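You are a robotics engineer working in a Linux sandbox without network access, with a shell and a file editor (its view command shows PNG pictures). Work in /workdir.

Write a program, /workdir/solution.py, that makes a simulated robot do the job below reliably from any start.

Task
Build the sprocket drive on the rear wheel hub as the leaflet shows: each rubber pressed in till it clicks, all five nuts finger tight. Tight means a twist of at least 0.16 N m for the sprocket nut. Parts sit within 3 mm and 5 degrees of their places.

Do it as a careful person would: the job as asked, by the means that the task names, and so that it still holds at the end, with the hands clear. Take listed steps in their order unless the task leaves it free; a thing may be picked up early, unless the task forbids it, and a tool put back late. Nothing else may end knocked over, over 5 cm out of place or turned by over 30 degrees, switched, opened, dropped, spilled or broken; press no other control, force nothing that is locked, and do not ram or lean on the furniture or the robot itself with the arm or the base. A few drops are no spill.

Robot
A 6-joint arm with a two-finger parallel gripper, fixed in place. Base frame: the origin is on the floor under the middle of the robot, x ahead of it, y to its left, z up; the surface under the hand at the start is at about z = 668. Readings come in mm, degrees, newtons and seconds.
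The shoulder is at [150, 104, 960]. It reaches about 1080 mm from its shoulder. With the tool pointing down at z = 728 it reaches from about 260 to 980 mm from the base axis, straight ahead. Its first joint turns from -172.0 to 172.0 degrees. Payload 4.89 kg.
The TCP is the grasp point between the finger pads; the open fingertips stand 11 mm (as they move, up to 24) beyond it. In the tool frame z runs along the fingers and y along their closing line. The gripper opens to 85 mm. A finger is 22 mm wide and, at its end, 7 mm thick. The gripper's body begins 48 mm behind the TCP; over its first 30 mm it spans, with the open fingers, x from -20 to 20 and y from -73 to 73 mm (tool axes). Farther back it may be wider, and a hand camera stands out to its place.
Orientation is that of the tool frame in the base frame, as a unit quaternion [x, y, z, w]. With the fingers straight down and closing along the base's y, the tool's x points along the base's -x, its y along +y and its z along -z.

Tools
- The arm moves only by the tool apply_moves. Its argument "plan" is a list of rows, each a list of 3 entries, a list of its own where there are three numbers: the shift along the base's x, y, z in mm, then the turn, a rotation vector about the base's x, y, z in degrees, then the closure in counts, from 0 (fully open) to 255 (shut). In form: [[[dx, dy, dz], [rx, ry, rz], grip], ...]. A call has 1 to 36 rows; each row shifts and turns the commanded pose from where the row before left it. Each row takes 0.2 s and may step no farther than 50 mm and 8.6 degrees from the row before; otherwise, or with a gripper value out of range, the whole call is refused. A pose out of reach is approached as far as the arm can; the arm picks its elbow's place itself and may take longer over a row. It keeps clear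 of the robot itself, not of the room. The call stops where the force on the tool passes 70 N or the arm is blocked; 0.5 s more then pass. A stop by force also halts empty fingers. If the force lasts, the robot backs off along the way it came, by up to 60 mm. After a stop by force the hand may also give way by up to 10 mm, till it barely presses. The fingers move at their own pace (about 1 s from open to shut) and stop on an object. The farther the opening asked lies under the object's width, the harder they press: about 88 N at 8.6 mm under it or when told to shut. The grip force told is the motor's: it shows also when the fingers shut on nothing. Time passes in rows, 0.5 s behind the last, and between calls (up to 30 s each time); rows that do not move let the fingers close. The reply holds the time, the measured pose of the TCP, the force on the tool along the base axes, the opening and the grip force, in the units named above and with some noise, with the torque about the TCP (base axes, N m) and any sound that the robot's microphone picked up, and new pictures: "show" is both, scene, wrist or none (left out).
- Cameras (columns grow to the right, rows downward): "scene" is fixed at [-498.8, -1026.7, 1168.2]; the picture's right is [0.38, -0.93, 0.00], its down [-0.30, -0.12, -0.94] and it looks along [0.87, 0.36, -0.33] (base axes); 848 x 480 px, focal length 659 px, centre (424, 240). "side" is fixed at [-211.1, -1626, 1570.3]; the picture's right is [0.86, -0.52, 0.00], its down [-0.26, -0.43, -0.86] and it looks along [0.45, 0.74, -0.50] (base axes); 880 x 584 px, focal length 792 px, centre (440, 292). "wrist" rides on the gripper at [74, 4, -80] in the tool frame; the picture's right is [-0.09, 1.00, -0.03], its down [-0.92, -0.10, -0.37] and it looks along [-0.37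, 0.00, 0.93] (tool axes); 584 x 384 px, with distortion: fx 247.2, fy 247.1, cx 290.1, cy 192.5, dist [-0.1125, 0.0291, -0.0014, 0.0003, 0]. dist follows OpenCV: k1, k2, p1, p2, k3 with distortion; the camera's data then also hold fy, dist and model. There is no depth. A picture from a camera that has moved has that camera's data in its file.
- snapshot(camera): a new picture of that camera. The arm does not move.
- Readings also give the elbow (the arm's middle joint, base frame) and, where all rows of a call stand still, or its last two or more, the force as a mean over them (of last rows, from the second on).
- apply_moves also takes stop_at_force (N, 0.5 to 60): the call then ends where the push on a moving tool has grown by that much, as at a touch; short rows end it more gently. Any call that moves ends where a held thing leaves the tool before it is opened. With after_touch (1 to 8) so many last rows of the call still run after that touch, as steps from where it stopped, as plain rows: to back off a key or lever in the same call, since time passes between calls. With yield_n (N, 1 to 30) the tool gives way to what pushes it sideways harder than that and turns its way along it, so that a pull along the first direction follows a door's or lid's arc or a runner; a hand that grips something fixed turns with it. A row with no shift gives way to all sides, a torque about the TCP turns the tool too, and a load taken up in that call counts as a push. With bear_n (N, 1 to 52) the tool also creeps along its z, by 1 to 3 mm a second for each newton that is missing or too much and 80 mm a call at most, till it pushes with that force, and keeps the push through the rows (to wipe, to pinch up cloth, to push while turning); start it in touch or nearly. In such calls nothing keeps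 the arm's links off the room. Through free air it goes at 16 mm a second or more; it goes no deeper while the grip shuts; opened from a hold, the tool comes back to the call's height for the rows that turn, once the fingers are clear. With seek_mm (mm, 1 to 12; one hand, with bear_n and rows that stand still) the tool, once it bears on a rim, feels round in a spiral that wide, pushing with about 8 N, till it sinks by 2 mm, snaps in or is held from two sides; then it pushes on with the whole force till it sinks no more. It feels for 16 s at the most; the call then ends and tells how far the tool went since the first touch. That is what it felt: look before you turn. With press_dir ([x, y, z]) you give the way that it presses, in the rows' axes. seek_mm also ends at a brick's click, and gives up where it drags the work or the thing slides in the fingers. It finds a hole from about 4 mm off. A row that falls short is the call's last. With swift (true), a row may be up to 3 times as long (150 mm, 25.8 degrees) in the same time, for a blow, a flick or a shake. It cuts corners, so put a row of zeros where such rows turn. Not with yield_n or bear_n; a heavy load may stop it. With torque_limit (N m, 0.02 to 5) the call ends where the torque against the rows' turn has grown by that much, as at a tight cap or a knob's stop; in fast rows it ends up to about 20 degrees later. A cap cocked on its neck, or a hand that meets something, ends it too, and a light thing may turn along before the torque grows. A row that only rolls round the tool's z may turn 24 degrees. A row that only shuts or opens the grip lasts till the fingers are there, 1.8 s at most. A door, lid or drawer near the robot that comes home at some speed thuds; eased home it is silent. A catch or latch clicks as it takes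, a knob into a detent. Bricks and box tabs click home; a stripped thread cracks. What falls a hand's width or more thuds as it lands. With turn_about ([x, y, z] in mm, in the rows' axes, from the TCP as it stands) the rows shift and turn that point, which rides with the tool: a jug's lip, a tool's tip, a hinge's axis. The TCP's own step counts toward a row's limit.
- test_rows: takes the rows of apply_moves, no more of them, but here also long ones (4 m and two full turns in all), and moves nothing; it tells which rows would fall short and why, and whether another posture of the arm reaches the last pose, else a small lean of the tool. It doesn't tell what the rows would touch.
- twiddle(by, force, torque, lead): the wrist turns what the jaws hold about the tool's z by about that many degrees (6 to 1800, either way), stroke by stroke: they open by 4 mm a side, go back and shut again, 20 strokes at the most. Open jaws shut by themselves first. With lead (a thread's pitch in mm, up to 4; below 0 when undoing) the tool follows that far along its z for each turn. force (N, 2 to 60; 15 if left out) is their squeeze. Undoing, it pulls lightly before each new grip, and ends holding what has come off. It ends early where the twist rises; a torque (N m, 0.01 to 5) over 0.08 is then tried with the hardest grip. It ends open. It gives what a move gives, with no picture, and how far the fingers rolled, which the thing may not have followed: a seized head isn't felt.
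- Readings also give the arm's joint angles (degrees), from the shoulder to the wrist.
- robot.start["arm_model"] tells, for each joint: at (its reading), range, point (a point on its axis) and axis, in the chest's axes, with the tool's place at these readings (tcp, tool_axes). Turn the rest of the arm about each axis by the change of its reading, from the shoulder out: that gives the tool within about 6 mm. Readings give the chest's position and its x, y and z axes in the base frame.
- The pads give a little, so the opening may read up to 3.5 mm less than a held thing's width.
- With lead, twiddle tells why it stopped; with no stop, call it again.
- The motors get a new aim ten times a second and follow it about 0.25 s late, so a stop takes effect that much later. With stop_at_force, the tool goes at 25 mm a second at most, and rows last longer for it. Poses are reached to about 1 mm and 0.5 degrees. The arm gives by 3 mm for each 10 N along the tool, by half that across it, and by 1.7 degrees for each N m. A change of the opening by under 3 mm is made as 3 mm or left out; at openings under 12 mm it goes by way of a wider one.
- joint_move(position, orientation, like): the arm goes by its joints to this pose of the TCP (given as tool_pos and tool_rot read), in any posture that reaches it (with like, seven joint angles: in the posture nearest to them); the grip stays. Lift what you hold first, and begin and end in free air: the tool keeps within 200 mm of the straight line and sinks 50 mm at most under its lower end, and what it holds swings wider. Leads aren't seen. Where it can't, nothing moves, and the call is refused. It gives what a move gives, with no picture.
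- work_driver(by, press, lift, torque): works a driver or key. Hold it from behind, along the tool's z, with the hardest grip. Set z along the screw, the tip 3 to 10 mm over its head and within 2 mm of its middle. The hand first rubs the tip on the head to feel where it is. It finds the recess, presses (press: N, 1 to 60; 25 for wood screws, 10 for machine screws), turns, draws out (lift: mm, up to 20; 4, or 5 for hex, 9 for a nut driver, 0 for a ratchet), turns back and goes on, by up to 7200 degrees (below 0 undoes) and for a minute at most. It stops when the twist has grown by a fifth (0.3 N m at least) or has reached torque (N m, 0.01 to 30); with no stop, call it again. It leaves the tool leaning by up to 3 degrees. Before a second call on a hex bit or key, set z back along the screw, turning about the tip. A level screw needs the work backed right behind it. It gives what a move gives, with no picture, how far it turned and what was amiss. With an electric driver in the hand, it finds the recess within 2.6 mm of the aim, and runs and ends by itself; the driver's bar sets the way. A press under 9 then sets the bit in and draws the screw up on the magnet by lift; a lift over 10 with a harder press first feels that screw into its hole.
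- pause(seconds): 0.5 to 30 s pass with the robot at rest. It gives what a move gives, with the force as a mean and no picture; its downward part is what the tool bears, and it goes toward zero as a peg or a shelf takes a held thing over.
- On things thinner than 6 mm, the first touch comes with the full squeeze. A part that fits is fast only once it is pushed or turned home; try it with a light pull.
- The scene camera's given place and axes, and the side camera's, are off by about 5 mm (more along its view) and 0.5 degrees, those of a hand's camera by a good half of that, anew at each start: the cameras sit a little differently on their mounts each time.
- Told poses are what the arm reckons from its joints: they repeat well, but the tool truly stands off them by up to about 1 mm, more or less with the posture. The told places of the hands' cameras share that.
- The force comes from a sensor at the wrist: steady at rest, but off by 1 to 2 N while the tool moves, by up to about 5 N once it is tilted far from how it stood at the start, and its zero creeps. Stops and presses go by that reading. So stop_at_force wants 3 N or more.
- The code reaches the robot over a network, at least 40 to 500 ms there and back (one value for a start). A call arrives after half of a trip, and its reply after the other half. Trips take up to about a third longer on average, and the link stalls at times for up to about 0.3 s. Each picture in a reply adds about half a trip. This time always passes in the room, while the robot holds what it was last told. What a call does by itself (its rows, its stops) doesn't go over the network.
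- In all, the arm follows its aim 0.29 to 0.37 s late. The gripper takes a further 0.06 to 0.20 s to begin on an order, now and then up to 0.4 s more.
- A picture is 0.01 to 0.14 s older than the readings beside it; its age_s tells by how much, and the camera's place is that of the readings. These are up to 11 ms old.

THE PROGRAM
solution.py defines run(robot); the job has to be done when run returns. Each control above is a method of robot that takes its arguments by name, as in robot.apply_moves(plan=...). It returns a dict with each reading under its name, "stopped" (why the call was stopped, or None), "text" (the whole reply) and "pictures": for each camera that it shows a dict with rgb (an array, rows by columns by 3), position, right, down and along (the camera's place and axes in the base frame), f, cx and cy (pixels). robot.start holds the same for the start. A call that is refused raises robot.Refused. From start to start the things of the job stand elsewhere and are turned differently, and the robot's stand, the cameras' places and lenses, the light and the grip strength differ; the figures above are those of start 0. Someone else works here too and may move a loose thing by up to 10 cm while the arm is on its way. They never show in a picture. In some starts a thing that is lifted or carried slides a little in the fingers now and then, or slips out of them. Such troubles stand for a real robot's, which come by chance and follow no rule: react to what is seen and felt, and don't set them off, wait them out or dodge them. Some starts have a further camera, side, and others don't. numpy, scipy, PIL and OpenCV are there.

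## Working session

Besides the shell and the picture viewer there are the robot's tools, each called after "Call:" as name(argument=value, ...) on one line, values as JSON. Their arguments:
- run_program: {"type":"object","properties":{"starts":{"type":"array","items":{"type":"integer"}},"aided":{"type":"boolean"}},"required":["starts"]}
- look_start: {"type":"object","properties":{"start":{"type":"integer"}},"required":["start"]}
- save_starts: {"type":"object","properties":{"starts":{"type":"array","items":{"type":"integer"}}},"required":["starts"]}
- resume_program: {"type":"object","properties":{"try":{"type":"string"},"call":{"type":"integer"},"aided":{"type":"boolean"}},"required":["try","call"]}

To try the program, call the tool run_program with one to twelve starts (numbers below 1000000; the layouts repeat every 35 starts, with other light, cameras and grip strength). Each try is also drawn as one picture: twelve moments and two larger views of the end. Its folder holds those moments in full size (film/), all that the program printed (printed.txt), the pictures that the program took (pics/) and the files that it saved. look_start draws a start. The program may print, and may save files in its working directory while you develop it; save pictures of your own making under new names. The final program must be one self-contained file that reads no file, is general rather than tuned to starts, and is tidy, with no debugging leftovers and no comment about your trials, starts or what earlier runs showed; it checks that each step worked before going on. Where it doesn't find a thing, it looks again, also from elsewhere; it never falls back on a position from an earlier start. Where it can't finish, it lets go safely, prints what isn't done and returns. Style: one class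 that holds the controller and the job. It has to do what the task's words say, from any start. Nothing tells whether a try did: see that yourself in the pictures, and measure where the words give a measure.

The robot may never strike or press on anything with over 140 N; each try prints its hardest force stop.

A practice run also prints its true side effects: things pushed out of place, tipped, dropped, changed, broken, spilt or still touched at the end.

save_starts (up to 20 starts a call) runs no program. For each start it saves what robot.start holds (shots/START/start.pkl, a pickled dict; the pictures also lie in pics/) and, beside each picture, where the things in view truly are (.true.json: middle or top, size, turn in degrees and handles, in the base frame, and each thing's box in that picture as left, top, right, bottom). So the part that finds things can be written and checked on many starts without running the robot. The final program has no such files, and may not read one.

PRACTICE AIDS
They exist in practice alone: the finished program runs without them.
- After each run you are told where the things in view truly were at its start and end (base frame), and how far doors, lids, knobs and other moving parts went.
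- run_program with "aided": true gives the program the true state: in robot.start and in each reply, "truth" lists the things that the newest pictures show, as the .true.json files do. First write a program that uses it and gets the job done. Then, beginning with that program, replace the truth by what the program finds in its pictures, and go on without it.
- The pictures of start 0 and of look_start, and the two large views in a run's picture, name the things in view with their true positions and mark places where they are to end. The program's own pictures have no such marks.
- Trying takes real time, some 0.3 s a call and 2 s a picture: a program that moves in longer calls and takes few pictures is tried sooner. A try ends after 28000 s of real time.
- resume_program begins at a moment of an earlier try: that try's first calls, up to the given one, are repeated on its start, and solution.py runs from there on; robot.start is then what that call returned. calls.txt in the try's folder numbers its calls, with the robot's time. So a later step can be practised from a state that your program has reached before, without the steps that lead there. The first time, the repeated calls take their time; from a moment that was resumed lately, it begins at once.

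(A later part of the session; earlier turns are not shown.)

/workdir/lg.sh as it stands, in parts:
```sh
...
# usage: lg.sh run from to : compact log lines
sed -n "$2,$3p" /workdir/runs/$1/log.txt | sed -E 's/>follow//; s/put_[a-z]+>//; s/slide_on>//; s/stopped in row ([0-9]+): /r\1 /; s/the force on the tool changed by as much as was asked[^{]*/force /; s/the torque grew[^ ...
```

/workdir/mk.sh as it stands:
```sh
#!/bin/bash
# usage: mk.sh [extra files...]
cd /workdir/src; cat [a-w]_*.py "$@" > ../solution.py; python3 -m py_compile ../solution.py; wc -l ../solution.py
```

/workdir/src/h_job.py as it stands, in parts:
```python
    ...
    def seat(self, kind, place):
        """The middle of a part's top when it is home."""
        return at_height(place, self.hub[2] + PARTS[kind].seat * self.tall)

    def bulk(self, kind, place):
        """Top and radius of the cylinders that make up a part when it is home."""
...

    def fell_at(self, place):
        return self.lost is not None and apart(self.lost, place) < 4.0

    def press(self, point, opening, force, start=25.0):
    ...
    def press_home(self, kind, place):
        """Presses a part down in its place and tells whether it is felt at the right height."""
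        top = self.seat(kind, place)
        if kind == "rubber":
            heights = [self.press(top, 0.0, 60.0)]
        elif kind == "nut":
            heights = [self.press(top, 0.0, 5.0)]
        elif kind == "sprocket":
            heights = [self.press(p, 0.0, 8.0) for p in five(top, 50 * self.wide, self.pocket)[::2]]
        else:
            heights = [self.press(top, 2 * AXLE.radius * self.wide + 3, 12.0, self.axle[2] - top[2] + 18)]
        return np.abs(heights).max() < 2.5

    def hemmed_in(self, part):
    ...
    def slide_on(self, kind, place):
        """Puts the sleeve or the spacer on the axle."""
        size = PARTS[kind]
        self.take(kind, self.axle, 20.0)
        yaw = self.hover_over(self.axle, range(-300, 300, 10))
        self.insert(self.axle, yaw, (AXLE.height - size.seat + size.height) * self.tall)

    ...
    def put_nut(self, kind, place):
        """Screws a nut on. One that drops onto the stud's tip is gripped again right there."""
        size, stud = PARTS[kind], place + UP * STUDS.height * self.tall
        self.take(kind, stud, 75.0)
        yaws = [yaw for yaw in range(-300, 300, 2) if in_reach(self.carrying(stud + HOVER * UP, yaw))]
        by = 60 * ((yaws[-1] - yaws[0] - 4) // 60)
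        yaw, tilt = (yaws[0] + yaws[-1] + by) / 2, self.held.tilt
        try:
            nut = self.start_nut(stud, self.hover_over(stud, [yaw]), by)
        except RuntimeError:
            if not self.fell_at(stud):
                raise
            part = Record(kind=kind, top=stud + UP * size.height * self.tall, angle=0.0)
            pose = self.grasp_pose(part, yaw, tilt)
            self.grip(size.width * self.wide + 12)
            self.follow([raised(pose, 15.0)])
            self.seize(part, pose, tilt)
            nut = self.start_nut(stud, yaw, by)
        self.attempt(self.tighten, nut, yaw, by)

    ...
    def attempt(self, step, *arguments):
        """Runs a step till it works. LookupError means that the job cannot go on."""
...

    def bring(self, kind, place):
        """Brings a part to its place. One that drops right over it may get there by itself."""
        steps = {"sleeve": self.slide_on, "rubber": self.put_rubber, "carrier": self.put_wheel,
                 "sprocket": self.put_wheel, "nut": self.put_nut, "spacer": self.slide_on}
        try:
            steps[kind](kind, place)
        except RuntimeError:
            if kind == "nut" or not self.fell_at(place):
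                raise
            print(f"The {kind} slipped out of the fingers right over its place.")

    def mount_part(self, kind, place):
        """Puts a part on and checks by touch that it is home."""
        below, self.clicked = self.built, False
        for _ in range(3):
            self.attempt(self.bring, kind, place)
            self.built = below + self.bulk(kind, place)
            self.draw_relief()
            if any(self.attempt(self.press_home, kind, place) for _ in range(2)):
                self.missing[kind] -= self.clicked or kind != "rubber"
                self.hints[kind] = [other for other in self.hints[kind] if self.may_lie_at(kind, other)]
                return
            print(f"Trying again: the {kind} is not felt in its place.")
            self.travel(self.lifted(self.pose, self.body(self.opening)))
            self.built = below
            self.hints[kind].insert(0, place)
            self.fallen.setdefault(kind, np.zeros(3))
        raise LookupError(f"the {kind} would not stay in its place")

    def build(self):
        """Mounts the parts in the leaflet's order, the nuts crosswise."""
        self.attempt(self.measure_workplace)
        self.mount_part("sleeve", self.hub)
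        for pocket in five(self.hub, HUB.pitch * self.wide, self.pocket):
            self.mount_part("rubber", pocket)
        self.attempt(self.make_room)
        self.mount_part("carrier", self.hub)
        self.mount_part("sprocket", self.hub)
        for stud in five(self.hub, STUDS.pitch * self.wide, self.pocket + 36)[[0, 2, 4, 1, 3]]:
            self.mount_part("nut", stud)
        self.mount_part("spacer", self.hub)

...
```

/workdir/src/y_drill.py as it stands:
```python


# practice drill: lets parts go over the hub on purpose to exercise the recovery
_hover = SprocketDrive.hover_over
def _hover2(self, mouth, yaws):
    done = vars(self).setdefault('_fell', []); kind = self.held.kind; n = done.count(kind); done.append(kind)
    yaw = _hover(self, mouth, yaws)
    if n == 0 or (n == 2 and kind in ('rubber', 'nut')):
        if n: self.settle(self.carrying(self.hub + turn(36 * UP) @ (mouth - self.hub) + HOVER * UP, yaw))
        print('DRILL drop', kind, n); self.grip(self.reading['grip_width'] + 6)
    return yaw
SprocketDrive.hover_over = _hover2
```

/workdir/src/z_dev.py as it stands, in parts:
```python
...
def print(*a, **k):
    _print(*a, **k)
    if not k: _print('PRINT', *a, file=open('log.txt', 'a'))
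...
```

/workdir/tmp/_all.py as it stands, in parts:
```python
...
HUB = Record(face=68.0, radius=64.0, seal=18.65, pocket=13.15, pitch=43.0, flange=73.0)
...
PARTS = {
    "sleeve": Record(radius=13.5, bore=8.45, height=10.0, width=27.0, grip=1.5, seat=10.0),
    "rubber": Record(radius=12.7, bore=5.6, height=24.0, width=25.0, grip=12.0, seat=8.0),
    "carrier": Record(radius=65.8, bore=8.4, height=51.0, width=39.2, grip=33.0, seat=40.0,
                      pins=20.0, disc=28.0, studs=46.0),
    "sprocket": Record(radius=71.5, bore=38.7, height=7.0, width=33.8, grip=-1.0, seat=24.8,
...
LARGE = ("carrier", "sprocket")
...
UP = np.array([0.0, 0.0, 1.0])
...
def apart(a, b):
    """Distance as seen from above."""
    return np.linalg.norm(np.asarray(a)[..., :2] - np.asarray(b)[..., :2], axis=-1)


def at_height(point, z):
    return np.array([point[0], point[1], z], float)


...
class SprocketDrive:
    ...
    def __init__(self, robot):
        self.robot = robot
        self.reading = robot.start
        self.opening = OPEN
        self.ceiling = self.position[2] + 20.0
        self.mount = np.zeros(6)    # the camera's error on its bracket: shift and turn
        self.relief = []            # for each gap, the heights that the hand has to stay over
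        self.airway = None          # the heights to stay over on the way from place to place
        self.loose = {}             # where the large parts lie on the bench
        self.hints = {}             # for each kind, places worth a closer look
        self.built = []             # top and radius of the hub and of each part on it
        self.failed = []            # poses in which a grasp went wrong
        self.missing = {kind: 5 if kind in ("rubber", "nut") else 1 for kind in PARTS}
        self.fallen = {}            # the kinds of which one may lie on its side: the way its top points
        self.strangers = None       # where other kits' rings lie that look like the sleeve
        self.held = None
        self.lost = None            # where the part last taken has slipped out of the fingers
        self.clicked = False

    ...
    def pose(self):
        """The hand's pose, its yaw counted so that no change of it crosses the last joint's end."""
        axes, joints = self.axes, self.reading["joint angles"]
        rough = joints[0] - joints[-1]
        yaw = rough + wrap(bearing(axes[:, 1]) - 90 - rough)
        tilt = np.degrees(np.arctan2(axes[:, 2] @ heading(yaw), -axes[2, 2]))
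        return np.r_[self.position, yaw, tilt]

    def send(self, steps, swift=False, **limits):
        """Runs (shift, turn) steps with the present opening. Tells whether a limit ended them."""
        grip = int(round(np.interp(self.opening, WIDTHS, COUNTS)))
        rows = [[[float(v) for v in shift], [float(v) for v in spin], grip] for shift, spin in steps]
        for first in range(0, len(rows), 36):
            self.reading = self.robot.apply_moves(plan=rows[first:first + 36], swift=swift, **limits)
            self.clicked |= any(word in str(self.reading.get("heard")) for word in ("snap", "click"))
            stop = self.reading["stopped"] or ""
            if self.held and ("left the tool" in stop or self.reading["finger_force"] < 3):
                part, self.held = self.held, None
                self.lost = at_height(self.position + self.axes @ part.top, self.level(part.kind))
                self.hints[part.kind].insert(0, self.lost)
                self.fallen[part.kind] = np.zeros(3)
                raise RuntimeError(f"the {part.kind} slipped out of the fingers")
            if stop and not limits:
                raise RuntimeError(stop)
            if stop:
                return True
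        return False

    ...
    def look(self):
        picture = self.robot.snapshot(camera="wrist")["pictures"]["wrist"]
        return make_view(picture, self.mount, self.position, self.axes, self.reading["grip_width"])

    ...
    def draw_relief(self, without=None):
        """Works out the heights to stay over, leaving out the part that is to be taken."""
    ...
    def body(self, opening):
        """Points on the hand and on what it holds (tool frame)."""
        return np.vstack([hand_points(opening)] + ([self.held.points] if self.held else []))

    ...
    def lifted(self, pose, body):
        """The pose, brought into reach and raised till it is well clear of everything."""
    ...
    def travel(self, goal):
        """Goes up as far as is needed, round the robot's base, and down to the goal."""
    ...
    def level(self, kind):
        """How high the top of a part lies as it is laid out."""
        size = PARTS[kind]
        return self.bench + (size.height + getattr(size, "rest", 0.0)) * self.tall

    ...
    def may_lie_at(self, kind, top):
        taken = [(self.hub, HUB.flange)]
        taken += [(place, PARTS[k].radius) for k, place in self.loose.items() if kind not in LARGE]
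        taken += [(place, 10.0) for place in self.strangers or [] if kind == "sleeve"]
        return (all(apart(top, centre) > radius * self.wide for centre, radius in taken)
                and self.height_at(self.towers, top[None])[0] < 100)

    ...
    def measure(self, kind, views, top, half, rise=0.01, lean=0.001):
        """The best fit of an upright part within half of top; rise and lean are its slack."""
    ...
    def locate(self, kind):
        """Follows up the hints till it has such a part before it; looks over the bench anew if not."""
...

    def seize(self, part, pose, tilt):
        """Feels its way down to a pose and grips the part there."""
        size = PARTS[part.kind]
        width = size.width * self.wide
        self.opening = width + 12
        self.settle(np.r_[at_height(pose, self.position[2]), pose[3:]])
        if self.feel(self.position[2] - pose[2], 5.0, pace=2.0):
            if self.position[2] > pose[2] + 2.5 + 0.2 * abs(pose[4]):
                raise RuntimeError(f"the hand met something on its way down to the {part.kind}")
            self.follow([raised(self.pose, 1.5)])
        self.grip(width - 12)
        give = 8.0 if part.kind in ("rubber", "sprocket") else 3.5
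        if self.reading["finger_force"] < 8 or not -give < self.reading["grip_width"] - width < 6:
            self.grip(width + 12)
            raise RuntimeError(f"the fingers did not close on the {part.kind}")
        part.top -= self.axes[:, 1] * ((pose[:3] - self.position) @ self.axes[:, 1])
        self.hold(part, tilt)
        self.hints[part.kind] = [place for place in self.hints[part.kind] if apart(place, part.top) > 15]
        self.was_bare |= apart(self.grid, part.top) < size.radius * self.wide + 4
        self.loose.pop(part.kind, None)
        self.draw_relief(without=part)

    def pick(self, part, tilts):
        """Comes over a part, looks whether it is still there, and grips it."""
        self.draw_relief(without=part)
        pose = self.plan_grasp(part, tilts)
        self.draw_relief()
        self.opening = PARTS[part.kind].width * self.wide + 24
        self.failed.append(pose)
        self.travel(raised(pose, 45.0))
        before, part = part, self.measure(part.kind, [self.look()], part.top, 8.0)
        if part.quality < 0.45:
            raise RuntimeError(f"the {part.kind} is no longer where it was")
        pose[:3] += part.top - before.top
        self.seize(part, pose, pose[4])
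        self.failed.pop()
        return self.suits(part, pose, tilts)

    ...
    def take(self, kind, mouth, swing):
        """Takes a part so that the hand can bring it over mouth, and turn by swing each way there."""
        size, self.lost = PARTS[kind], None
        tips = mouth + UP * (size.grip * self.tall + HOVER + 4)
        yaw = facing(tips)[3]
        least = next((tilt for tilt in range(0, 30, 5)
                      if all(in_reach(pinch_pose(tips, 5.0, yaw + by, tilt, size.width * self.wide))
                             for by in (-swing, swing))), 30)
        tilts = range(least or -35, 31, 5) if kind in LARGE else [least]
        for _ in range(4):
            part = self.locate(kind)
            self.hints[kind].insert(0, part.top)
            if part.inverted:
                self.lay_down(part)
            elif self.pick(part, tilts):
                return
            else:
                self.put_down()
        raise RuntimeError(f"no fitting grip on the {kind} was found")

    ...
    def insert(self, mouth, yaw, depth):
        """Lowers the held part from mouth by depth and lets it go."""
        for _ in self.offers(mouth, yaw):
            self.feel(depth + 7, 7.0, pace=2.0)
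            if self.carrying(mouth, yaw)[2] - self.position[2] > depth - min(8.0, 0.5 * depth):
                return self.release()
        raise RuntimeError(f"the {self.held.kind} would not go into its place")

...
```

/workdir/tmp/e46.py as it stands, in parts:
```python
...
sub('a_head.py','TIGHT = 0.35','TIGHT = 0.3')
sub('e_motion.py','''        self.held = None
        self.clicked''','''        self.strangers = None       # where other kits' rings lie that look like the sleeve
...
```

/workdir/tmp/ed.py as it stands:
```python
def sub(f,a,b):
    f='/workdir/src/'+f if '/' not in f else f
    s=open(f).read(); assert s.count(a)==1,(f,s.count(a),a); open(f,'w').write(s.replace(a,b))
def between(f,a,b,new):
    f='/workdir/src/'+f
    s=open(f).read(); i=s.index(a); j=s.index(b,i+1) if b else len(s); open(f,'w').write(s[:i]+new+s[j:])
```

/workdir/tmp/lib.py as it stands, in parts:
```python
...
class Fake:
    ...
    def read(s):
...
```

View /workdir/tmp/m.png

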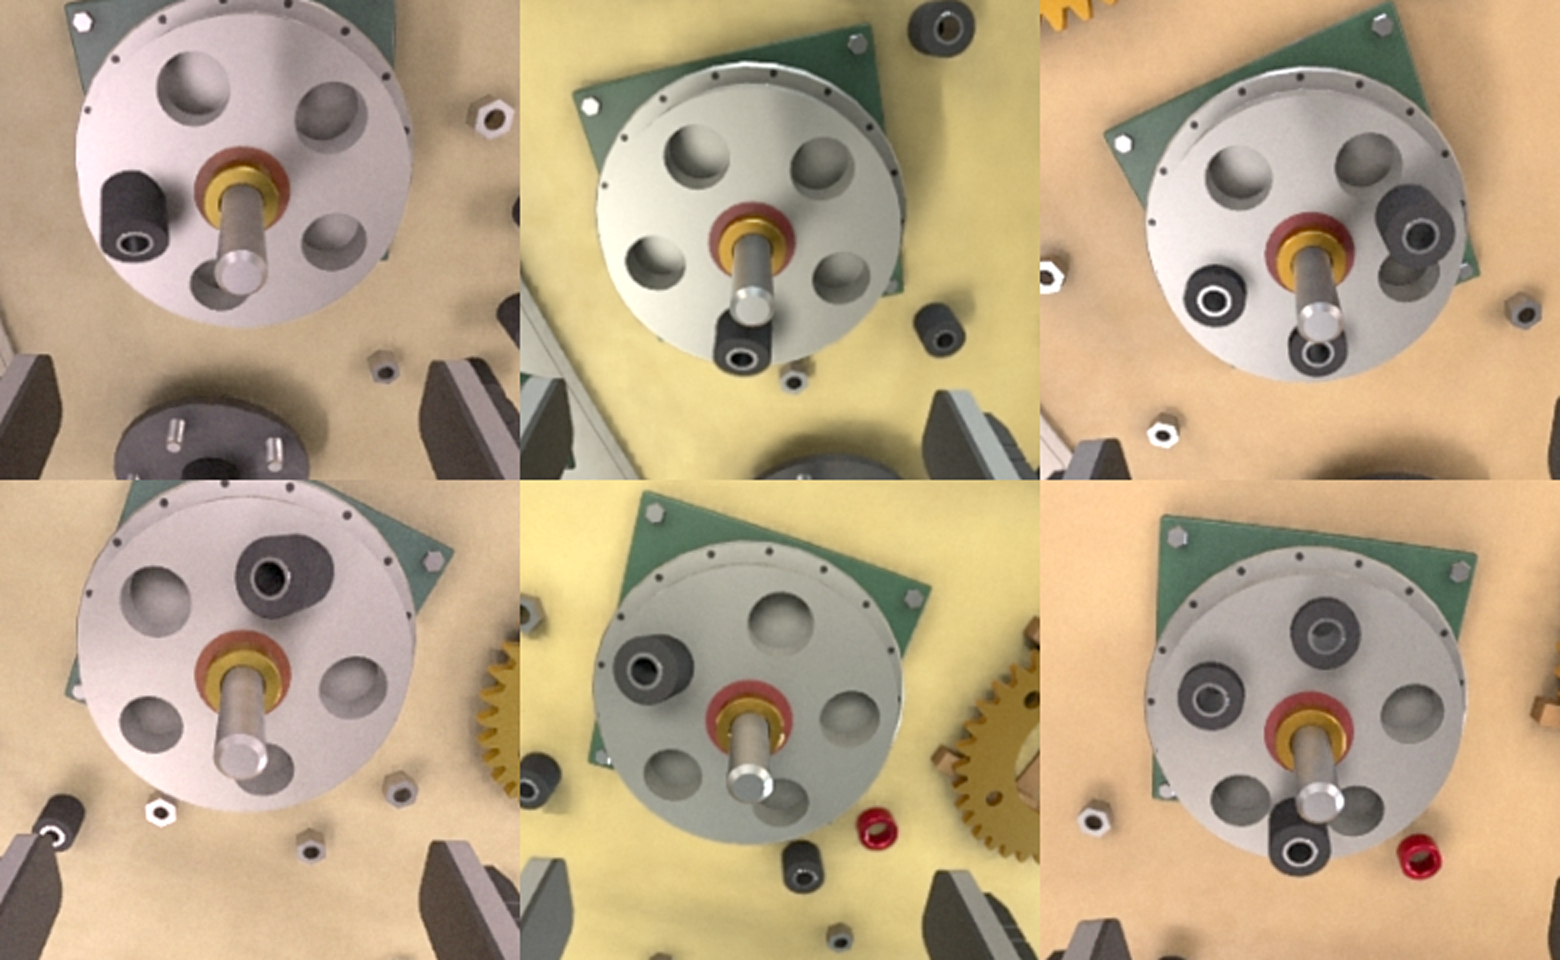

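```bash
cd /workdir && mv m.png tmp/m.png
```

```text
(no output)
```

View /workdir/tmp/m.png

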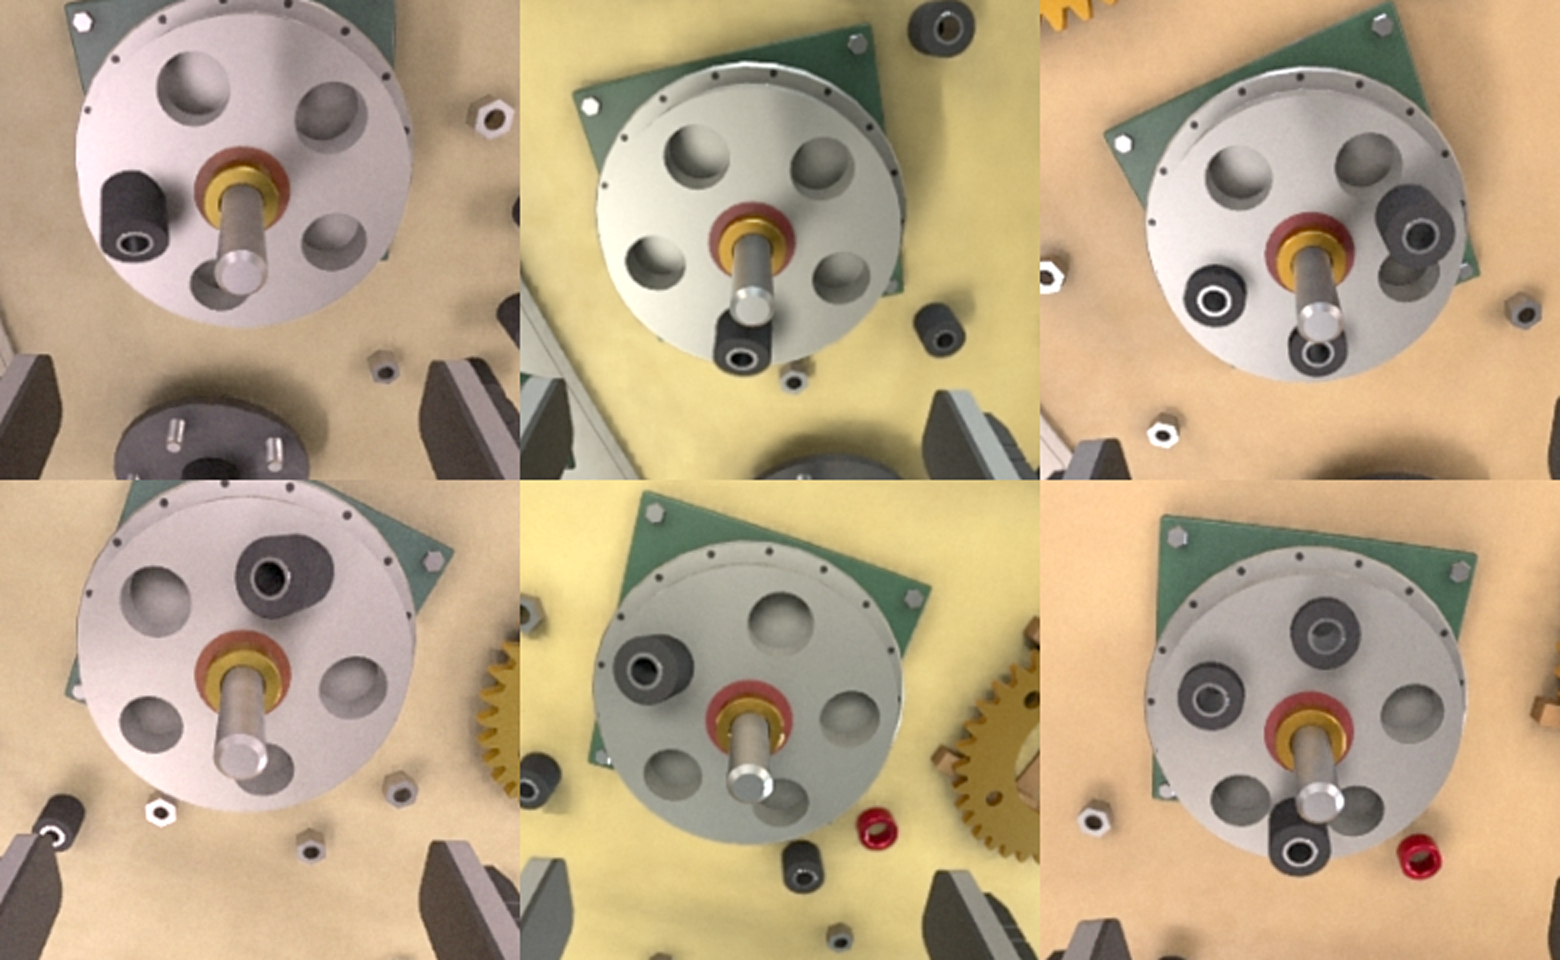

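```bash
cd /workdir && cat tmp/ed.py && cat > tmp/e47.py <<'EOF'
from ed import *
sub('e_motion', '''        self.lost = None            # where the part last taken has slipped out of the fingers
''', '''        self.lost = {}              # for each kind, where one has last slipped out of the fingers
        self.stuck = None           # a part that has got only part of the way into its place
''')
sub('e_motion', '''                part, self.held = self.held, None
                self.lost = at_height(self.position + self.axes @ part.top, self.level(part.kind))
                self.hints[part.kind].insert(0, self.lost)
                self.fallen[part.kind] = np.zeros(3)
                raise RuntimeError(f"the {part.kind} slipped out of the fingers")
''', '''                kind, top, self.held = self.held.kind, self.position + self.axes @ self.held.top, None
                self.lost[kind], self.fallen[kind] = at_height(top, self.level(kind)), np.zeros(3)
                self.hints[kind].insert(0, self.lost[kind])
                raise RuntimeError(f"the {kind} slipped out of the fingers")
''')
sub('g_grasp', '''    def seize(self, part, pose, tilt):
        """Feels its way down to a pose and grips the part there."""
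        size = PARTS[part.kind]
        width = size.width * self.wide
        self.opening = width + 12
''', '''    def seize(self, part, pose, tilt, spare=12.0):
        """Feels its way down to a pose and grips the part there."""
        size = PARTS[part.kind]
        width = size.width * self.wide
        self.opening = width + spare
''')
sub('g_grasp', '''        before, part = part, self.measure(part.kind, [self.look()], part.top, 8.0)
        if part.quality < 0.45:
            raise RuntimeError(f"the {part.kind} is no longer where it was")
        pose[:3] += part.top - before.top
        self.seize(part, pose, pose[4])
''', '''        if not self.stuck:
            before, part = part, self.measure(part.kind, [self.look()], part.top, 8.0)
            if part.quality < 0.45:
                raise RuntimeError(f"the {part.kind} is no longer where it was")
            pose[:3] += part.top - before.top
        self.seize(part, pose, pose[4], 22.0 if self.stuck and part.kind not in LARGE else 12.0)
''')
sub('g_grasp', '''        size, self.lost = PARTS[kind], None
''', '''        size = PARTS[kind]
''')
sub('g_grasp', '''        for _ in range(4):
            part = self.locate(kind)
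''', '''        if self.stuck and self.pick(self.stuck, tilts):
            return
        for _ in range(0 if self.stuck else 4):
            part = self.locate(kind)
''')
sub('h_job', '''    def fell_at(self, place):
        return self.lost is not None and apart(self.lost, place) < 4.0
''', '''    def may_be_in(self, kind, place):
        """Whether a part that has slipped out of the fingers may have dropped into this place."""
        reach = 2 * HUB.radius * self.wide if kind == "rubber" else 4.0
        return kind in self.lost and apart(self.lost[kind], place) < reach
''')
sub('h_job', '''        """Presses a part down in its place and tells whether it is felt at the right height."""''',
 '''        """Presses a part down in its place. Gives by how much it is then felt too high."""''')
sub('h_job', '''        return np.abs(heights).max() < 2.5
''', '''        return max(heights, key=abs)
''')
sub('h_job', '''            if not self.fell_at(stud):
''', '''            if self.held or not self.may_be_in(kind, stud):
''')
between('h_job', '    def bring(self', '    def build(self', '''    def bring(self, kind, place):
        """Brings a part to its place. One that drops right over it may get there by itself."""
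        steps = {"sleeve": self.slide_on, "rubber": self.put_rubber, "carrier": self.put_wheel,
                 "sprocket": self.put_wheel, "nut": self.put_nut, "spacer": self.slide_on}
        try:
            steps[kind](kind, place)
        except RuntimeError as trouble:
            if kind == "nut" or not (self.stuck or self.may_be_in(kind, place)):
                raise
            print(f"Feeling for the {kind} in its place: {trouble}.")

    def mount_part(self, kind, place):
        """Puts a part on and checks by touch that it is home. One that sticks is taken again."""
        below, self.clicked = self.built, False
        for count in range(6):
            if count or kind != "rubber" or not self.may_be_in(kind, place):
                self.attempt(self.bring, kind, place)
            self.built, self.stuck = below + self.bulk(kind, place), None
            self.draw_relief()
            for _ in range(2):
                excess = self.attempt(self.press_home, kind, place)
                if abs(excess) < 2.5:
                    self.missing[kind] -= self.clicked or kind != "rubber"
                    self.hints[kind] = [top for top in self.hints[kind] if self.may_lie_at(kind, top)]
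                    return
            print(f"The {kind} is {'too high' if excess > 0 else 'not felt'} in its place.")
            if excess > 0 and kind == "nut":
                return
            self.travel(self.lifted(self.pose, self.body(self.opening)))
            self.built = below
            self.fallen.setdefault(kind, np.zeros(3))
            if excess > 0:
                self.stuck = Record(kind=kind, top=self.seat(kind, place) + excess * UP, angle=self.pocket + 36)
            else:
                self.hints[kind].insert(0, place)
        raise LookupError(f"the {kind} would not stay in its place")

''')
EOF
cd tmp && python3 e47.py && cd .. && ./mk.sh y_drill.py z_dev.py; grep -n "def build" -B3 -A3 src/h_job.py | head -12; n=$(grep -n "DRILL drop rubber 2" runs/018_start12/log.txt | head -1 | cut -d: -f1); sed -n "$n,\$p" runs/018_start12/log.txt | grep "measure rubber" | head -8 | cut -c1-140
```

```text
def sub(f,a,b):
    f='/workdir/src/'+f if '/' not in f else f
    s=open(f).read(); assert s.count(a)==1,(f,s.count(a),a); open(f,'w').write(s.replace(a,b))
def between(f,a,b,new):
    f='/workdir/src/'+f
    s=open(f).read(); i=s.index(a); j=s.index(b,i+1) if b else len(s); open(f,'w').write(s[:i]+new+s[j:])Traceback (most recent call last):
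  File "/workdir/tmp/e47.py", line 2, in <module>
    sub('e_motion', '''        self.lost = None            # where the part last taken has slipped out of the fingers
    ~~~^^^^^^^^^^^^^^^^^^^^^^^^^^^^^^^^^^^^^^^^^^^^^^^^^^^^^^^^^^^^^^^^^^^^^^^^^^^^^^^^^^^^^^^^^^^^^^^^^^^^^^^^^^^^^^
    ''', '''        self.lost = {}              # for each kind, where one has last slipped out of the fingers
    ^^^^^^^^^^^^^^^^^^^^^^^^^^^^^^^^^^^^^^^^^^^^^^^^^^^^^^^^^^^^^^^^^^^^^^^^^^^^^^^^^^^^^^^^^^^^^^^^^^^^^^^^^^
            self.stuck = None           # a part that has got only part of the way into its place
            ^^^^^^^^^^^^^^^^^^^^^^^^^^^^^^^^^^^^^^^^^^^^^^^^^^^^^^^^^^^^^^^^^^^^^^^^^^^^^^^^^^^^^
    ''')
    ^^^^
  File "/workdir/tmp/ed.py", line 3, in sub
    s=open(f).read(); assert s.count(a)==1,(f,s.count(a),a); open(f,'w').write(s.replace(a,b))
      ~~~~^^^
FileNotFoundError: [Errno 2] No such file or directory: '/workdir/src/e_motion'
grep: src/h_job.py: No such file or directory
grep: runs/018_start12/log.txt: No such file or directory
sed: -e expression #1, char 1: unknown command: ','
```

```bash
cd /workdir/tmp && sed -i -E "s/^(sub|between)\('([a-z]_[a-z]+)',/\1('\2.py',/" e47.py && python3 - <<'EOF'
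s=open('e47.py').read()
a=s.index("sub('g_grasp.py', '''        for _ in range(4):")
b=s.index("sub('h_job.py', '''    def fell_at")
s=s[:a]+'''sub('g_grasp.py', """            part = self.locate(kind)
""", """            part = self.stuck or self.locate(kind)
""")
sub('g_grasp.py', """        kind = self.held.kind
        spot =""", """        kind, self.stuck = self.held.kind, None
        spot =""")
'''+s[b:]
s=s.replace('''                self.stuck = Record(kind=kind, top=self.seat(kind, place) + excess * UP, angle=self.pocket + 36)
''','''                self.stuck = Record(kind=kind, top=self.seat(kind, place) + excess * UP,
                                    angle=self.pocket + 36, inverted=False)
''')
open('e47.py','w').write(s)
EOF
python3 e47.py; cd /workdir;  ./mk.sh y_drill.py z_dev.py; n=$(grep -n "DRILL drop rubber 2" runs/018_start12/log.txt | head -1 | cut -d: -f1); sed -n "$n,\$p" runs/018_start12/log.txt | grep "measure rubber" | head -8 | cut -c1-140; grep -E "tighten" runs/018_start9/log.txt | sed -E 's/.*tighten>//; s/F\[[^]]*\]//' | tail -24 | cut -c1-120
```

```text
1551 ../solution.py
   measure rubber q0.00 d[ -3.59  42.08 -41.1 ] a0.0 lean[0. 0.] err[  0.8    1.07 -63.94] yaw162.0 tilt0
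   measure rubber q0.78 d[-62.92 119.14 -42.77] a8.0 lean[-0.  0.] err[ 0.47  0.14 -0.61] yaw7.0 tilt0
   measure rubber q0.36 d[ 30.54 113.68 -45.43] a44.0 lean[-0. -0.] err[  7.93  78.68 -52.27] yaw-124.0 tilt0
   measure rubber q0.34 d[-125.55  164.75  -43.2 ] a40.0 lean[-0. -0.] err[-62.17  45.75  -1.05] yaw7.0 tilt0
   measure rubber q0.66 d[-4.47 42.12 22.12] a56.0 lean[0. 0.] err[-0.08  1.12 -0.72] yaw162.0 tilt0
   measure rubber q0.62 d[-4.45 42.26 22.76] a20.0 lean[0. 0.] err[-0.06  1.26 -0.09] yaw162.0 tilt0
   measure rubber q0.50 d[21.1  36.41 32.46] a12.0 lean[ 0. -0.] err[-0.51  1.41  0.61] yaw129.0 tilt0
   measure rubber q0.78 d[-76.62 195.51 -42.11] a0.0 lean[-0.  0.] err[-0.24  0.5   0.05] yaw132.0 tilt0
stroke>follow d[ -4.13 -57.19  54.8 ] j149.6  T[0.06, 0.02, 0.04] w18.5 f33.0  
grip d[ -4.13 -57.19  53.9 ] j149.1  T[0.03, -0.02, 0.04] w27.5 f0.2  
stroke>follow d[ -3.03 -56.69  55.  ] j-150.3  T[0.06, 0.0, 0.01] w27.5 f0.0  
grip d[ -3.23 -56.69  55.  ] j-150.3  T[0.08, 0.03, 0.02] w18.5 f32.4  
stroke>follow d[ -2.83 -56.89  54.8 ] j-101.2  T[0.0, 0.0, 0.03] w18.5 f32.6  
stroke>follow d[ -2.83 -56.89  54.7 ] j-82.3  T[0.02, 0.0, 0.03] w18.5 f32.6  
stroke>follow d[ -2.63 -56.99  54.6 ] j-63.3  T[-0.06, 0.09, 0.03] w18.5 f33.0  
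stroke>follow d[ -2.63 -57.09  54.5 ] j-44.3  T[0.07, 0.03, 0.04] w18.5 f33.0  
stroke>follow d[ -2.53 -57.29  54.4 ] j-25.5  T[-0.06, 0.06, 0.05] w18.5 f32.9  
stroke>follow d[ -2.63 -57.49  54.3 ] j-7.8  T[-0.17, 0.11, 0.05] w18.5 f33.2  
stroke>follow d[ -2.63 -57.59  54.2 ] j10.3  T[-0.02, 0.08, 0.03] w18.5 f33.3  
stroke>follow d[ -2.93 -57.69  54.1 ] j29.2  T[-0.04, 0.15, 0.03] w18.5 f33.3  
stroke>follow d[ -3.13 -57.79  54.  ] j48.4  T[-0.1, 0.12, 0.04] w18.5 f32.6  
stroke>follow d[ -3.33 -57.59  53.9 ] j66.7  T[-0.01, 0.06, 0.02] w18.5 f32.9  
stroke>follow d[ -3.33 -57.89  53.6 ] j86.3  T[-0.04, 0.13, 0.03] w18.5 f33.1  
stroke>follow d[ -3.63 -57.39  53.7 ] j105.4  T[-0.02, 0.15, 0.04] w18.5 f32.6  
stroke>follow d[ -3.33 -57.49  53.6 ] j123.7  T[0.04, 0.25, 0.03] w18.5 f33.2  
stroke>follow d[ -3.43 -57.49  53.4 ] j142.7  T[-0.15, 0.12, 0.02] w18.5 f33.2  
stroke>follow d[ -3.43 -57.39  53.3 ] j149.2  T[-0.1, 0.08, 0.19] w18.5 f32.9  
grip d[ -3.63 -57.29  53.5 ] j149.4  T[-0.01, 0.04, 0.05] w27.5 f0.3  
stroke>follow d[ -1.63 -55.29  51.1 ] j-150.9  T[0.0, -0.02, 0.02] w27.5 f0.1  
grip d[ -3.33 -55.79  51.  ] j-150.4  T[0.08, 0.12, 0.06] w18.8 f32.7  
stroke>follow d[ -3.93 -56.59  51.6 ] j-134.2  T[-0.01, 0.04, 0.43] w19.5 f32.7  
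grip d[ -4.03 -56.59  51.4 ] j-134.4  T[0.03, -0.01, 0.02] w27.2 f0.0  
```

```bash
cd /workdir; grep -E "tighten" runs/018_start9/log.txt | sed -E 's/.*tighten>//; s/stroke>follow/s/; s/ w[0-9.]+ f.*//' | tail -25 | cut -c1-100 | awk 'NR<6 || NR>14'; python3 - <<'EOF'
import re,numpy as np
L=[l for l in open('/workdir/runs/018_start9/log.txt') if 'tighten' in l]
F=np.array([eval(re.search(r'F(\[[^]]*\])',l)[1])+eval(re.search(r'T(\[[^]]*\])',l)[1]) for l in L])
print(len(L),F.min(0),F.max(0))
EOF
grep -c . runs/018_start9/calls.txt; tail -2 runs/018_start9/calls.txt | cut -c1-200
```

```text
grip d[ -3.33 -56.49  56.3 ] j-150.4 F[-0.5, -0.3, 0.1] T[0.02, -0.05, 0.0]
s d[ -4.13 -57.19  54.8 ] j149.6 F[-0.2, -0.1, 3.2] T[0.06, 0.02, 0.04]
grip d[ -4.13 -57.19  53.9 ] j149.1 F[-0.1, -0.2, 0.7] T[0.03, -0.02, 0.04]
s d[ -3.03 -56.69  55.  ] j-150.3 F[0.0, -0.4, 0.2] T[0.06, 0.0, 0.01]
grip d[ -3.23 -56.69  55.  ] j-150.3 F[-0.6, -0.7, 0.0] T[0.08, 0.03, 0.02]
s d[ -3.33 -57.59  53.9 ] j66.7 F[-5.2, -4.0, 5.8] T[-0.01, 0.06, 0.02]
s d[ -3.33 -57.89  53.6 ] j86.3 F[-7.2, -3.8, 5.8] T[-0.04, 0.13, 0.03]
s d[ -3.63 -57.39  53.7 ] j105.4 F[-4.6, -3.7, 5.5] T[-0.02, 0.15, 0.04]
s d[ -3.33 -57.49  53.6 ] j123.7 F[-7.1, -3.0, 6.2] T[0.04, 0.25, 0.03]
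s d[ -3.43 -57.49  53.4 ] j142.7 F[-4.7, -3.7, 4.9] T[-0.15, 0.12, 0.02]
s d[ -3.43 -57.39  53.3 ] j149.2 F[-4.7, -3.3, 5.2] T[-0.1, 0.08, 0.19]
grip d[ -3.63 -57.29  53.5 ] j149.4 F[0.3, 0.2, 0.5] T[-0.01, 0.04, 0.05]
s d[ -1.63 -55.29  51.1 ] j-150.9 F[-0.2, 0.1, 0.0] T[0.0, -0.02, 0.02]
grip d[ -3.33 -55.79  51.  ] j-150.4 F[-6.1, -1.9, 1.2] T[0.08, 0.12, 0.06]
s d[ -3.93 -56.59  51.6 ] j-134.2 F[-5.7, 0.0, -2.7] T[-0.01, 0.04, 0.43]
grip d[ -4.03 -56.59  51.4 ] j-134.4 F[0.0, -0.2, 0.0] T[0.03, -0.01, 0.02]
234 [ -7.2   -9.   -10.    -0.22  -0.56  -0.38] [23.5  21.    6.7   0.49  0.25  0.43]
746
745 1676.9 s apply_moves
746 1679.5 s apply_moves
```

```bash
cd /workdir; grep -E "tighten|tight reckon" runs/018_start9/log.txt | sed -E 's/.*tighten>//; s/stroke>follow/s/; s/ f[0-9.]+ //' > tmp/tt.txt; grep -n -B9 -A5 -e "-0.38\]" tmp/tt.txt | cut -c1-110; echo; grep -n -B4 -A6 "F\[23.5" tmp/tt.txt | cut -c1-110
```

```text
19-grip d[36.87 44.11 58.  ] j-150.0 F[-0.6, -0.4, 0.2] T[0.07, -0.1, 0.0] w18.5 
20-s d[37.67 44.41 56.4 ] j150.7 F[0.2, -0.1, 3.1] T[-0.03, 0.0, 0.01] w18.5 
21-grip d[37.57 44.61 55.6 ] j150.2 F[0.4, 0.1, 0.5] T[-0.02, 0.05, 0.01] w27.5 
22-s d[36.67 43.91 55.4 ] j-149.6 F[0.1, 0.4, 0.2] T[-0.05, -0.01, 0.01] w27.5 
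23-grip d[36.77 44.01 55.4 ] j-149.6 F[0.6, 0.8, 0.1] T[-0.03, -0.03, 0.01] w18.5 
24-s d[36.97 44.41 53.8 ] j147.1 F[-0.9, 1.3, 0.8] T[0.03, 0.06, -0.12] w18.5STOP stopped in row 16: the torqu
25-grip d[37.27 44.01 54.1 ] j146.8 F[0.4, -0.1, 1.1] T[0.02, 0.04, 0.0] w27.5 
26-s d[36.47 44.21 55.1 ] j-153.1 F[0.4, -0.1, 0.2] T[0.02, 0.05, 0.02] w27.5 
27-grip d[36.67 44.51 55.2 ] j-153.0 F[1.1, 0.6, 0.2] T[0.04, 0.05, 0.03] w18.5 
28:s d[36.77 44.81 55.  ] j-147.9 F[-0.5, 2.4, 0.7] T[-0.01, 0.15, -0.38] w18.8STOP stopped in row 2: the torq
29-s d[37.97 44.01 54.7 ] j-130.2 F[-0.2, -0.2, 0.8] T[0.03, -0.13, 0.32] w20.5 
30-s d[37.47 44.61 55.  ] j-125.7 F[3.8, 1.3, 0.0] T[0.05, -0.08, 0.31] w20.8 
31-s d[36.97 44.61 54.8 ] j-120.6 F[5.2, 0.9, 0.9] T[0.09, -0.16, 0.28] w21.2 
32-s d[37.17 43.81 54.6 ] j-114.1 F[3.2, -0.3, 1.7] T[0.05, -0.07, 0.18] w21.2 
33-s d[36.17 44.11 54.7 ] j-102.1 F[3.4, -0.6, 1.4] T[0.01, -0.06, 0.04] w20.8 

120-s d[ 52.57 -20.79  53.  ] j26.8 F[12.8, 1.5, 0.1] T[0.16, -0.32, 0.02] w18.5 
121-s d[ 52.97 -20.79  52.9 ] j46.1 F[15.4, 3.3, 1.8] T[-0.01, -0.45, 0.03] w18.5 
122-s d[ 52.97 -20.89  52.5 ] j65.1 F[18.2, 1.0, 1.7] T[0.0, -0.4, 0.05] w18.5 {'heard': 'pop, pop'}
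123-s d[ 53.17 -20.99  52.4 ] j83.0 F[22.5, -1.7, 0.3] T[0.0, -0.37, 0.05] w18.5 {'heard': 'snap, snap'}
124:s d[ 53.87 -21.19  52.2 ] j101.3 F[23.5, -4.3, 1.9] T[-0.08, -0.56, 0.05] w18.5 
125-s d[ 53.47 -21.99  52.  ] j119.2 F[22.9, -5.7, 1.2] T[-0.22, -0.52, 0.03] w18.5 
126-s d[ 52.67 -22.09  52.  ] j138.1 F[20.2, -8.5, 1.7] T[-0.15, -0.43, 0.04] w18.5 
127-s d[ 53.07 -20.59  52.  ] j150.5 F[16.2, -9.0, 2.2] T[-0.1, -0.32, 0.02] w18.5 
128-grip d[ 53.17 -20.69  51.8 ] j150.7 F[0.0, -0.6, 0.5] T[0.09, -0.01, 0.02] w27.5 
129-s d[ 47.77 -19.09  49.4 ] j-150.0 F[-1.0, 0.7, 3.4] T[0.03, -0.06, -0.02] w28.0 
130-grip d[ 50.87 -17.89  49.9 ] j-150.1 F[10.5, 2.0, 1.5] T[-0.02, -0.27, 0.07] w18.5 
```

```bash
cd /workdir; sed -n 34,48p tmp/tt.txt | cut -c1-110; grep -c "pop" runs/01[5-8]*/log.txt | tr '\n' ' '; grep "pop" runs/01[5-8]*/log.txt | sed -E 's/runs\///; s/log.txt//; s/put_[a-z]+>//; s/T\[[^]]*\]//' | cut -c1-190 | head -30
```

```text
s d[36.17 43.71 54.4 ] j-83.9 F[1.2, -0.8, 3.1] T[0.01, 0.01, 0.06] w18.5 
s d[37.07 44.31 54.2 ] j-66.7 F[4.0, -2.3, 0.6] T[0.04, 0.03, 0.34] w20.8 
s d[36.67 44.31 54.  ] j-63.2 F[3.1, -3.3, 0.8] T[-0.07, 0.0, 0.31] w20.8 
s d[36.77 44.51 54.  ] j-58.2 F[3.7, -3.2, 0.3] T[-0.11, -0.04, 0.26] w21.2 
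s d[35.97 44.71 54.2 ] j-50.1 F[2.3, -3.1, -0.2] T[-0.06, -0.06, 0.19] w21.2 
s d[36.47 45.11 54.5 ] j-39.2 F[0.3, -0.7, 0.2] T[0.14, -0.01, -0.02] w20.8 
s d[36.97 44.41 55.1 ] j-19.6 F[2.2, -1.9, 0.0] T[-0.01, -0.01, 0.32] w18.8 
s d[36.67 44.21 54.8 ] j-15.3 F[2.8, -1.8, 0.3] T[-0.06, 0.0, 0.41] w19.5 
grip d[36.47 44.51 53.5 ] j-14.7 F[0.0, -0.2, 0.6] T[0.05, 0.0, 0.0] w27.2 
   tight reckon 2.42
grip d[-56.23 -14.19  61.9 ] j149.0 F[-0.2, 0.0, 0.2] T[0.01, -0.05, 0.01] w27.5 
s d[-55.23 -13.29  61.8 ] j-150.4 F[-0.1, -0.3, 0.2] T[0.05, -0.06, 0.01] w27.5 
grip d[-55.43 -14.49  62.1 ] j-150.5 F[-1.2, -0.7, 0.6] T[0.05, -0.05, -0.01] w18.5 
s d[-55.13 -13.69  60.7 ] j149.2 F[0.3, -0.8, 3.1] T[0.08, 0.0, 0.02] w18.5 
grip d[-55.23 -13.59  60.5 ] j149.2 F[0.5, -0.4, 0.0] T[0.06, 0.05, 0.02] w27.5 
runs/015_start1/log.txt:0 runs/015_start11/log.txt:0 runs/015_start18/log.txt:0 runs/015_start2/log.txt:0 runs/015_start24/log.txt:0 runs/015_start31/log.txt:0 runs/015_start34/log.txt:0 runs/015_start7/log.txt:0 runs/016_start1/log.txt:1 runs/016_start11/log.txt:0 runs/016_start18/log.txt:0 runs/016_start24/log.txt:0 runs/017_start4/log.txt:0 runs/017_start6/log.txt:0 runs/017_start8/log.txt:0 runs/017_start9/log.txt:0 runs/018_start10/log.txt:0 runs/018_start12/log.txt:0 runs/018_start4/log.txt:0 runs/018_start9/log.txt:1 016_start1/:537 t1205 tighten>stroke>follow d[30.76 36.58 53.65] j-40.2 F[6.5, 4.7, -0.8]  w16.0 f70.8  {'heard': 'pop'}
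018_start9/:548 t1244 tighten>stroke>follow d[ 52.97 -20.89  52.5 ] j65.1 F[18.2, 1.0, 1.7]  w18.5 f33.0  {'heard': 'pop, pop'}
```

```bash
cd /workdir; n=$(grep -n "'pop'" runs/016_start1/log.txt | cut -d: -f1); sed -n "$((n-7)),$((n+6))p" runs/016_start1/log.txt | sed -E 's/.*tighten>//; s/stroke>follow/s/' | cut -c1-130; grep "heard" runs/016_start1/log.txt | sed -E 's/ d\[.*\{/ {/' | cut -c1-100; grep "heard" runs/018_start9/log.txt | sed -E 's/ d\[.*\{/ {/' | cut -c1-100 | tail -4; ls runs/016_start1 | grep -v pkl
```

```text
grip d[28.06 38.88 53.75] j53.6 F[-0.4, 0.1, -0.5] T[-0.01, -0.08, -0.02] w25.0 f0.1  
s d[30.36 36.98 53.25] j-68.9 F[0.0, 0.2, -0.6] T[-0.03, -0.01, -0.02] w25.0 f0.0  
grip d[30.66 37.38 53.35] j-68.9 F[-0.2, -0.3, -1.1] T[0.08, -0.08, -0.03] w16.0 f70.8  
s d[30.26 37.58 53.55] j-48.1 F[-0.7, 2.2, -0.4] T[0.02, 0.02, -0.25] w16.0 f70.5 STOP stopped in row 5: the torque grew by the am
s d[31.06 36.68 53.55] j-46.8 F[1.6, 4.7, -0.4] T[0.06, -0.07, 0.05] w16.0 f70.7  
s d[31.26 36.88 53.35] j-44.6 F[1.7, 3.3, -0.5] T[0.1, -0.27, 0.26] w16.0 f70.4  
s d[31.06 36.98 53.45] j-42.4 F[4.7, 3.4, -0.3] T[0.18, -0.24, 0.28] w16.0 f70.2  
s d[30.76 36.58 53.65] j-40.2 F[6.5, 4.7, -0.8] T[0.29, -0.26, 0.32] w16.0 f70.8  {'heard': 'pop'}
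s d[30.66 36.48 53.75] j-38.1 F[8.7, 5.1, -0.6] T[0.04, -0.29, 0.36] w16.0 f71.2  {'heard': 'snap'}
grip d[30.76 36.48 53.65] j-38.1 F[0.2, 0.3, -0.8] T[-0.02, 0.0, -0.03] w25.0 f0.1  
540 t1210 press_home>press>travel>follow d[27.26 36.18 89.25] j-37.5 F[0.3, 0.1, -0.6] T[0.0, -0.01, -0.03] w25.0 f0.1  
541 t1212 press_home>press>travel>follow d[31.96 45.38 74.85] j-33.9 F[0.2, 0.2, -0.5] T[-0.01, -0.01, 0.0] w0.0 f56.5  
542 t1213 press_home>press>settle>follow d[32.16 45.78 74.45] j-33.9 F[0.3, 0.1, -0.3] T[0.02, -0.01, -0.02] w0.0 f56.5  
543 t1216 press_home>press>feel d[32.36 45.88 60.75] j-33.9 F[-0.8, -0.3, 1.0] T[0.02, -0.04, -0.01] w0.0 f60.6 STOP stopped in ro
171 t392 press_home>press>feel {'heard': 'snap'}
211 t476 press_home>press>feel {'heard': 'snap'}
239 t525 press_home>press>feel {'heard': 'snap'}
307 t656 press_home>press>feel {'heard': 'snap'}
537 t1205 tighten>stroke>follow {'heard': 'pop'}
538 t1206 tighten>stroke>follow {'heard': 'snap'}
189 t425 press_home>press>rise {'heard': 'snap'}
216 t478 press_home>press>rise {'heard': 'snap'}
548 t1244 tighten>stroke>follow {'heard': 'pop, pop'}
549 t1246 tighten>stroke>follow {'heard': 'snap, snap'}
calls.txt
film
film.png
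log.txt
map022.z
pics
printed.txt
solution.py
```

```bash
cd /workdir; for r in runs/01[2-8]*/; do echo -n "$(basename $r):$(grep -m1 -oE 'w0.0 f[0-9.]+' $r/log.txt | cut -d' ' -f2)/$(grep -m1 -E 'tighten>stroke.*w1[0-9]' $r/log.txt | grep -oE 'w[0-9.]+ f[0-9.]+') "; done; echo
```

```text
012_start0:f57.4/ 012_start5:f37.7/ 013_start5:/ 014_start18:f43.6/ 014_start3:f47.2/ 014_start31:f71.5/ 014_start34:f39.5/ 015_start1:f52.0/ 015_start11:f23.6/ 015_start18:f43.2/ 015_start2:f61.2/ 015_start24:f39.3/ 015_start31:f72.2/ 015_start34:f39.5/ 015_start7:f30.6/ 016_start1:f52.0/w16.0 f69.9 016_start11:f23.6/w17.5 f31.9 016_start18:f43.5/w19.2 f67.2 016_start24:f39.1/w15.9 f53.4 017_start4:f31.6/ 017_start6:f34.2/w16.8 f42.3 017_start8:f59.1/w17.2 f73.9 017_start9:f25.6/ 018_start10:f46.2/ 018_start12:f51.2/ 018_start4:f31.8/ 018_start9:f26.4/w18.5 f33.0 
```

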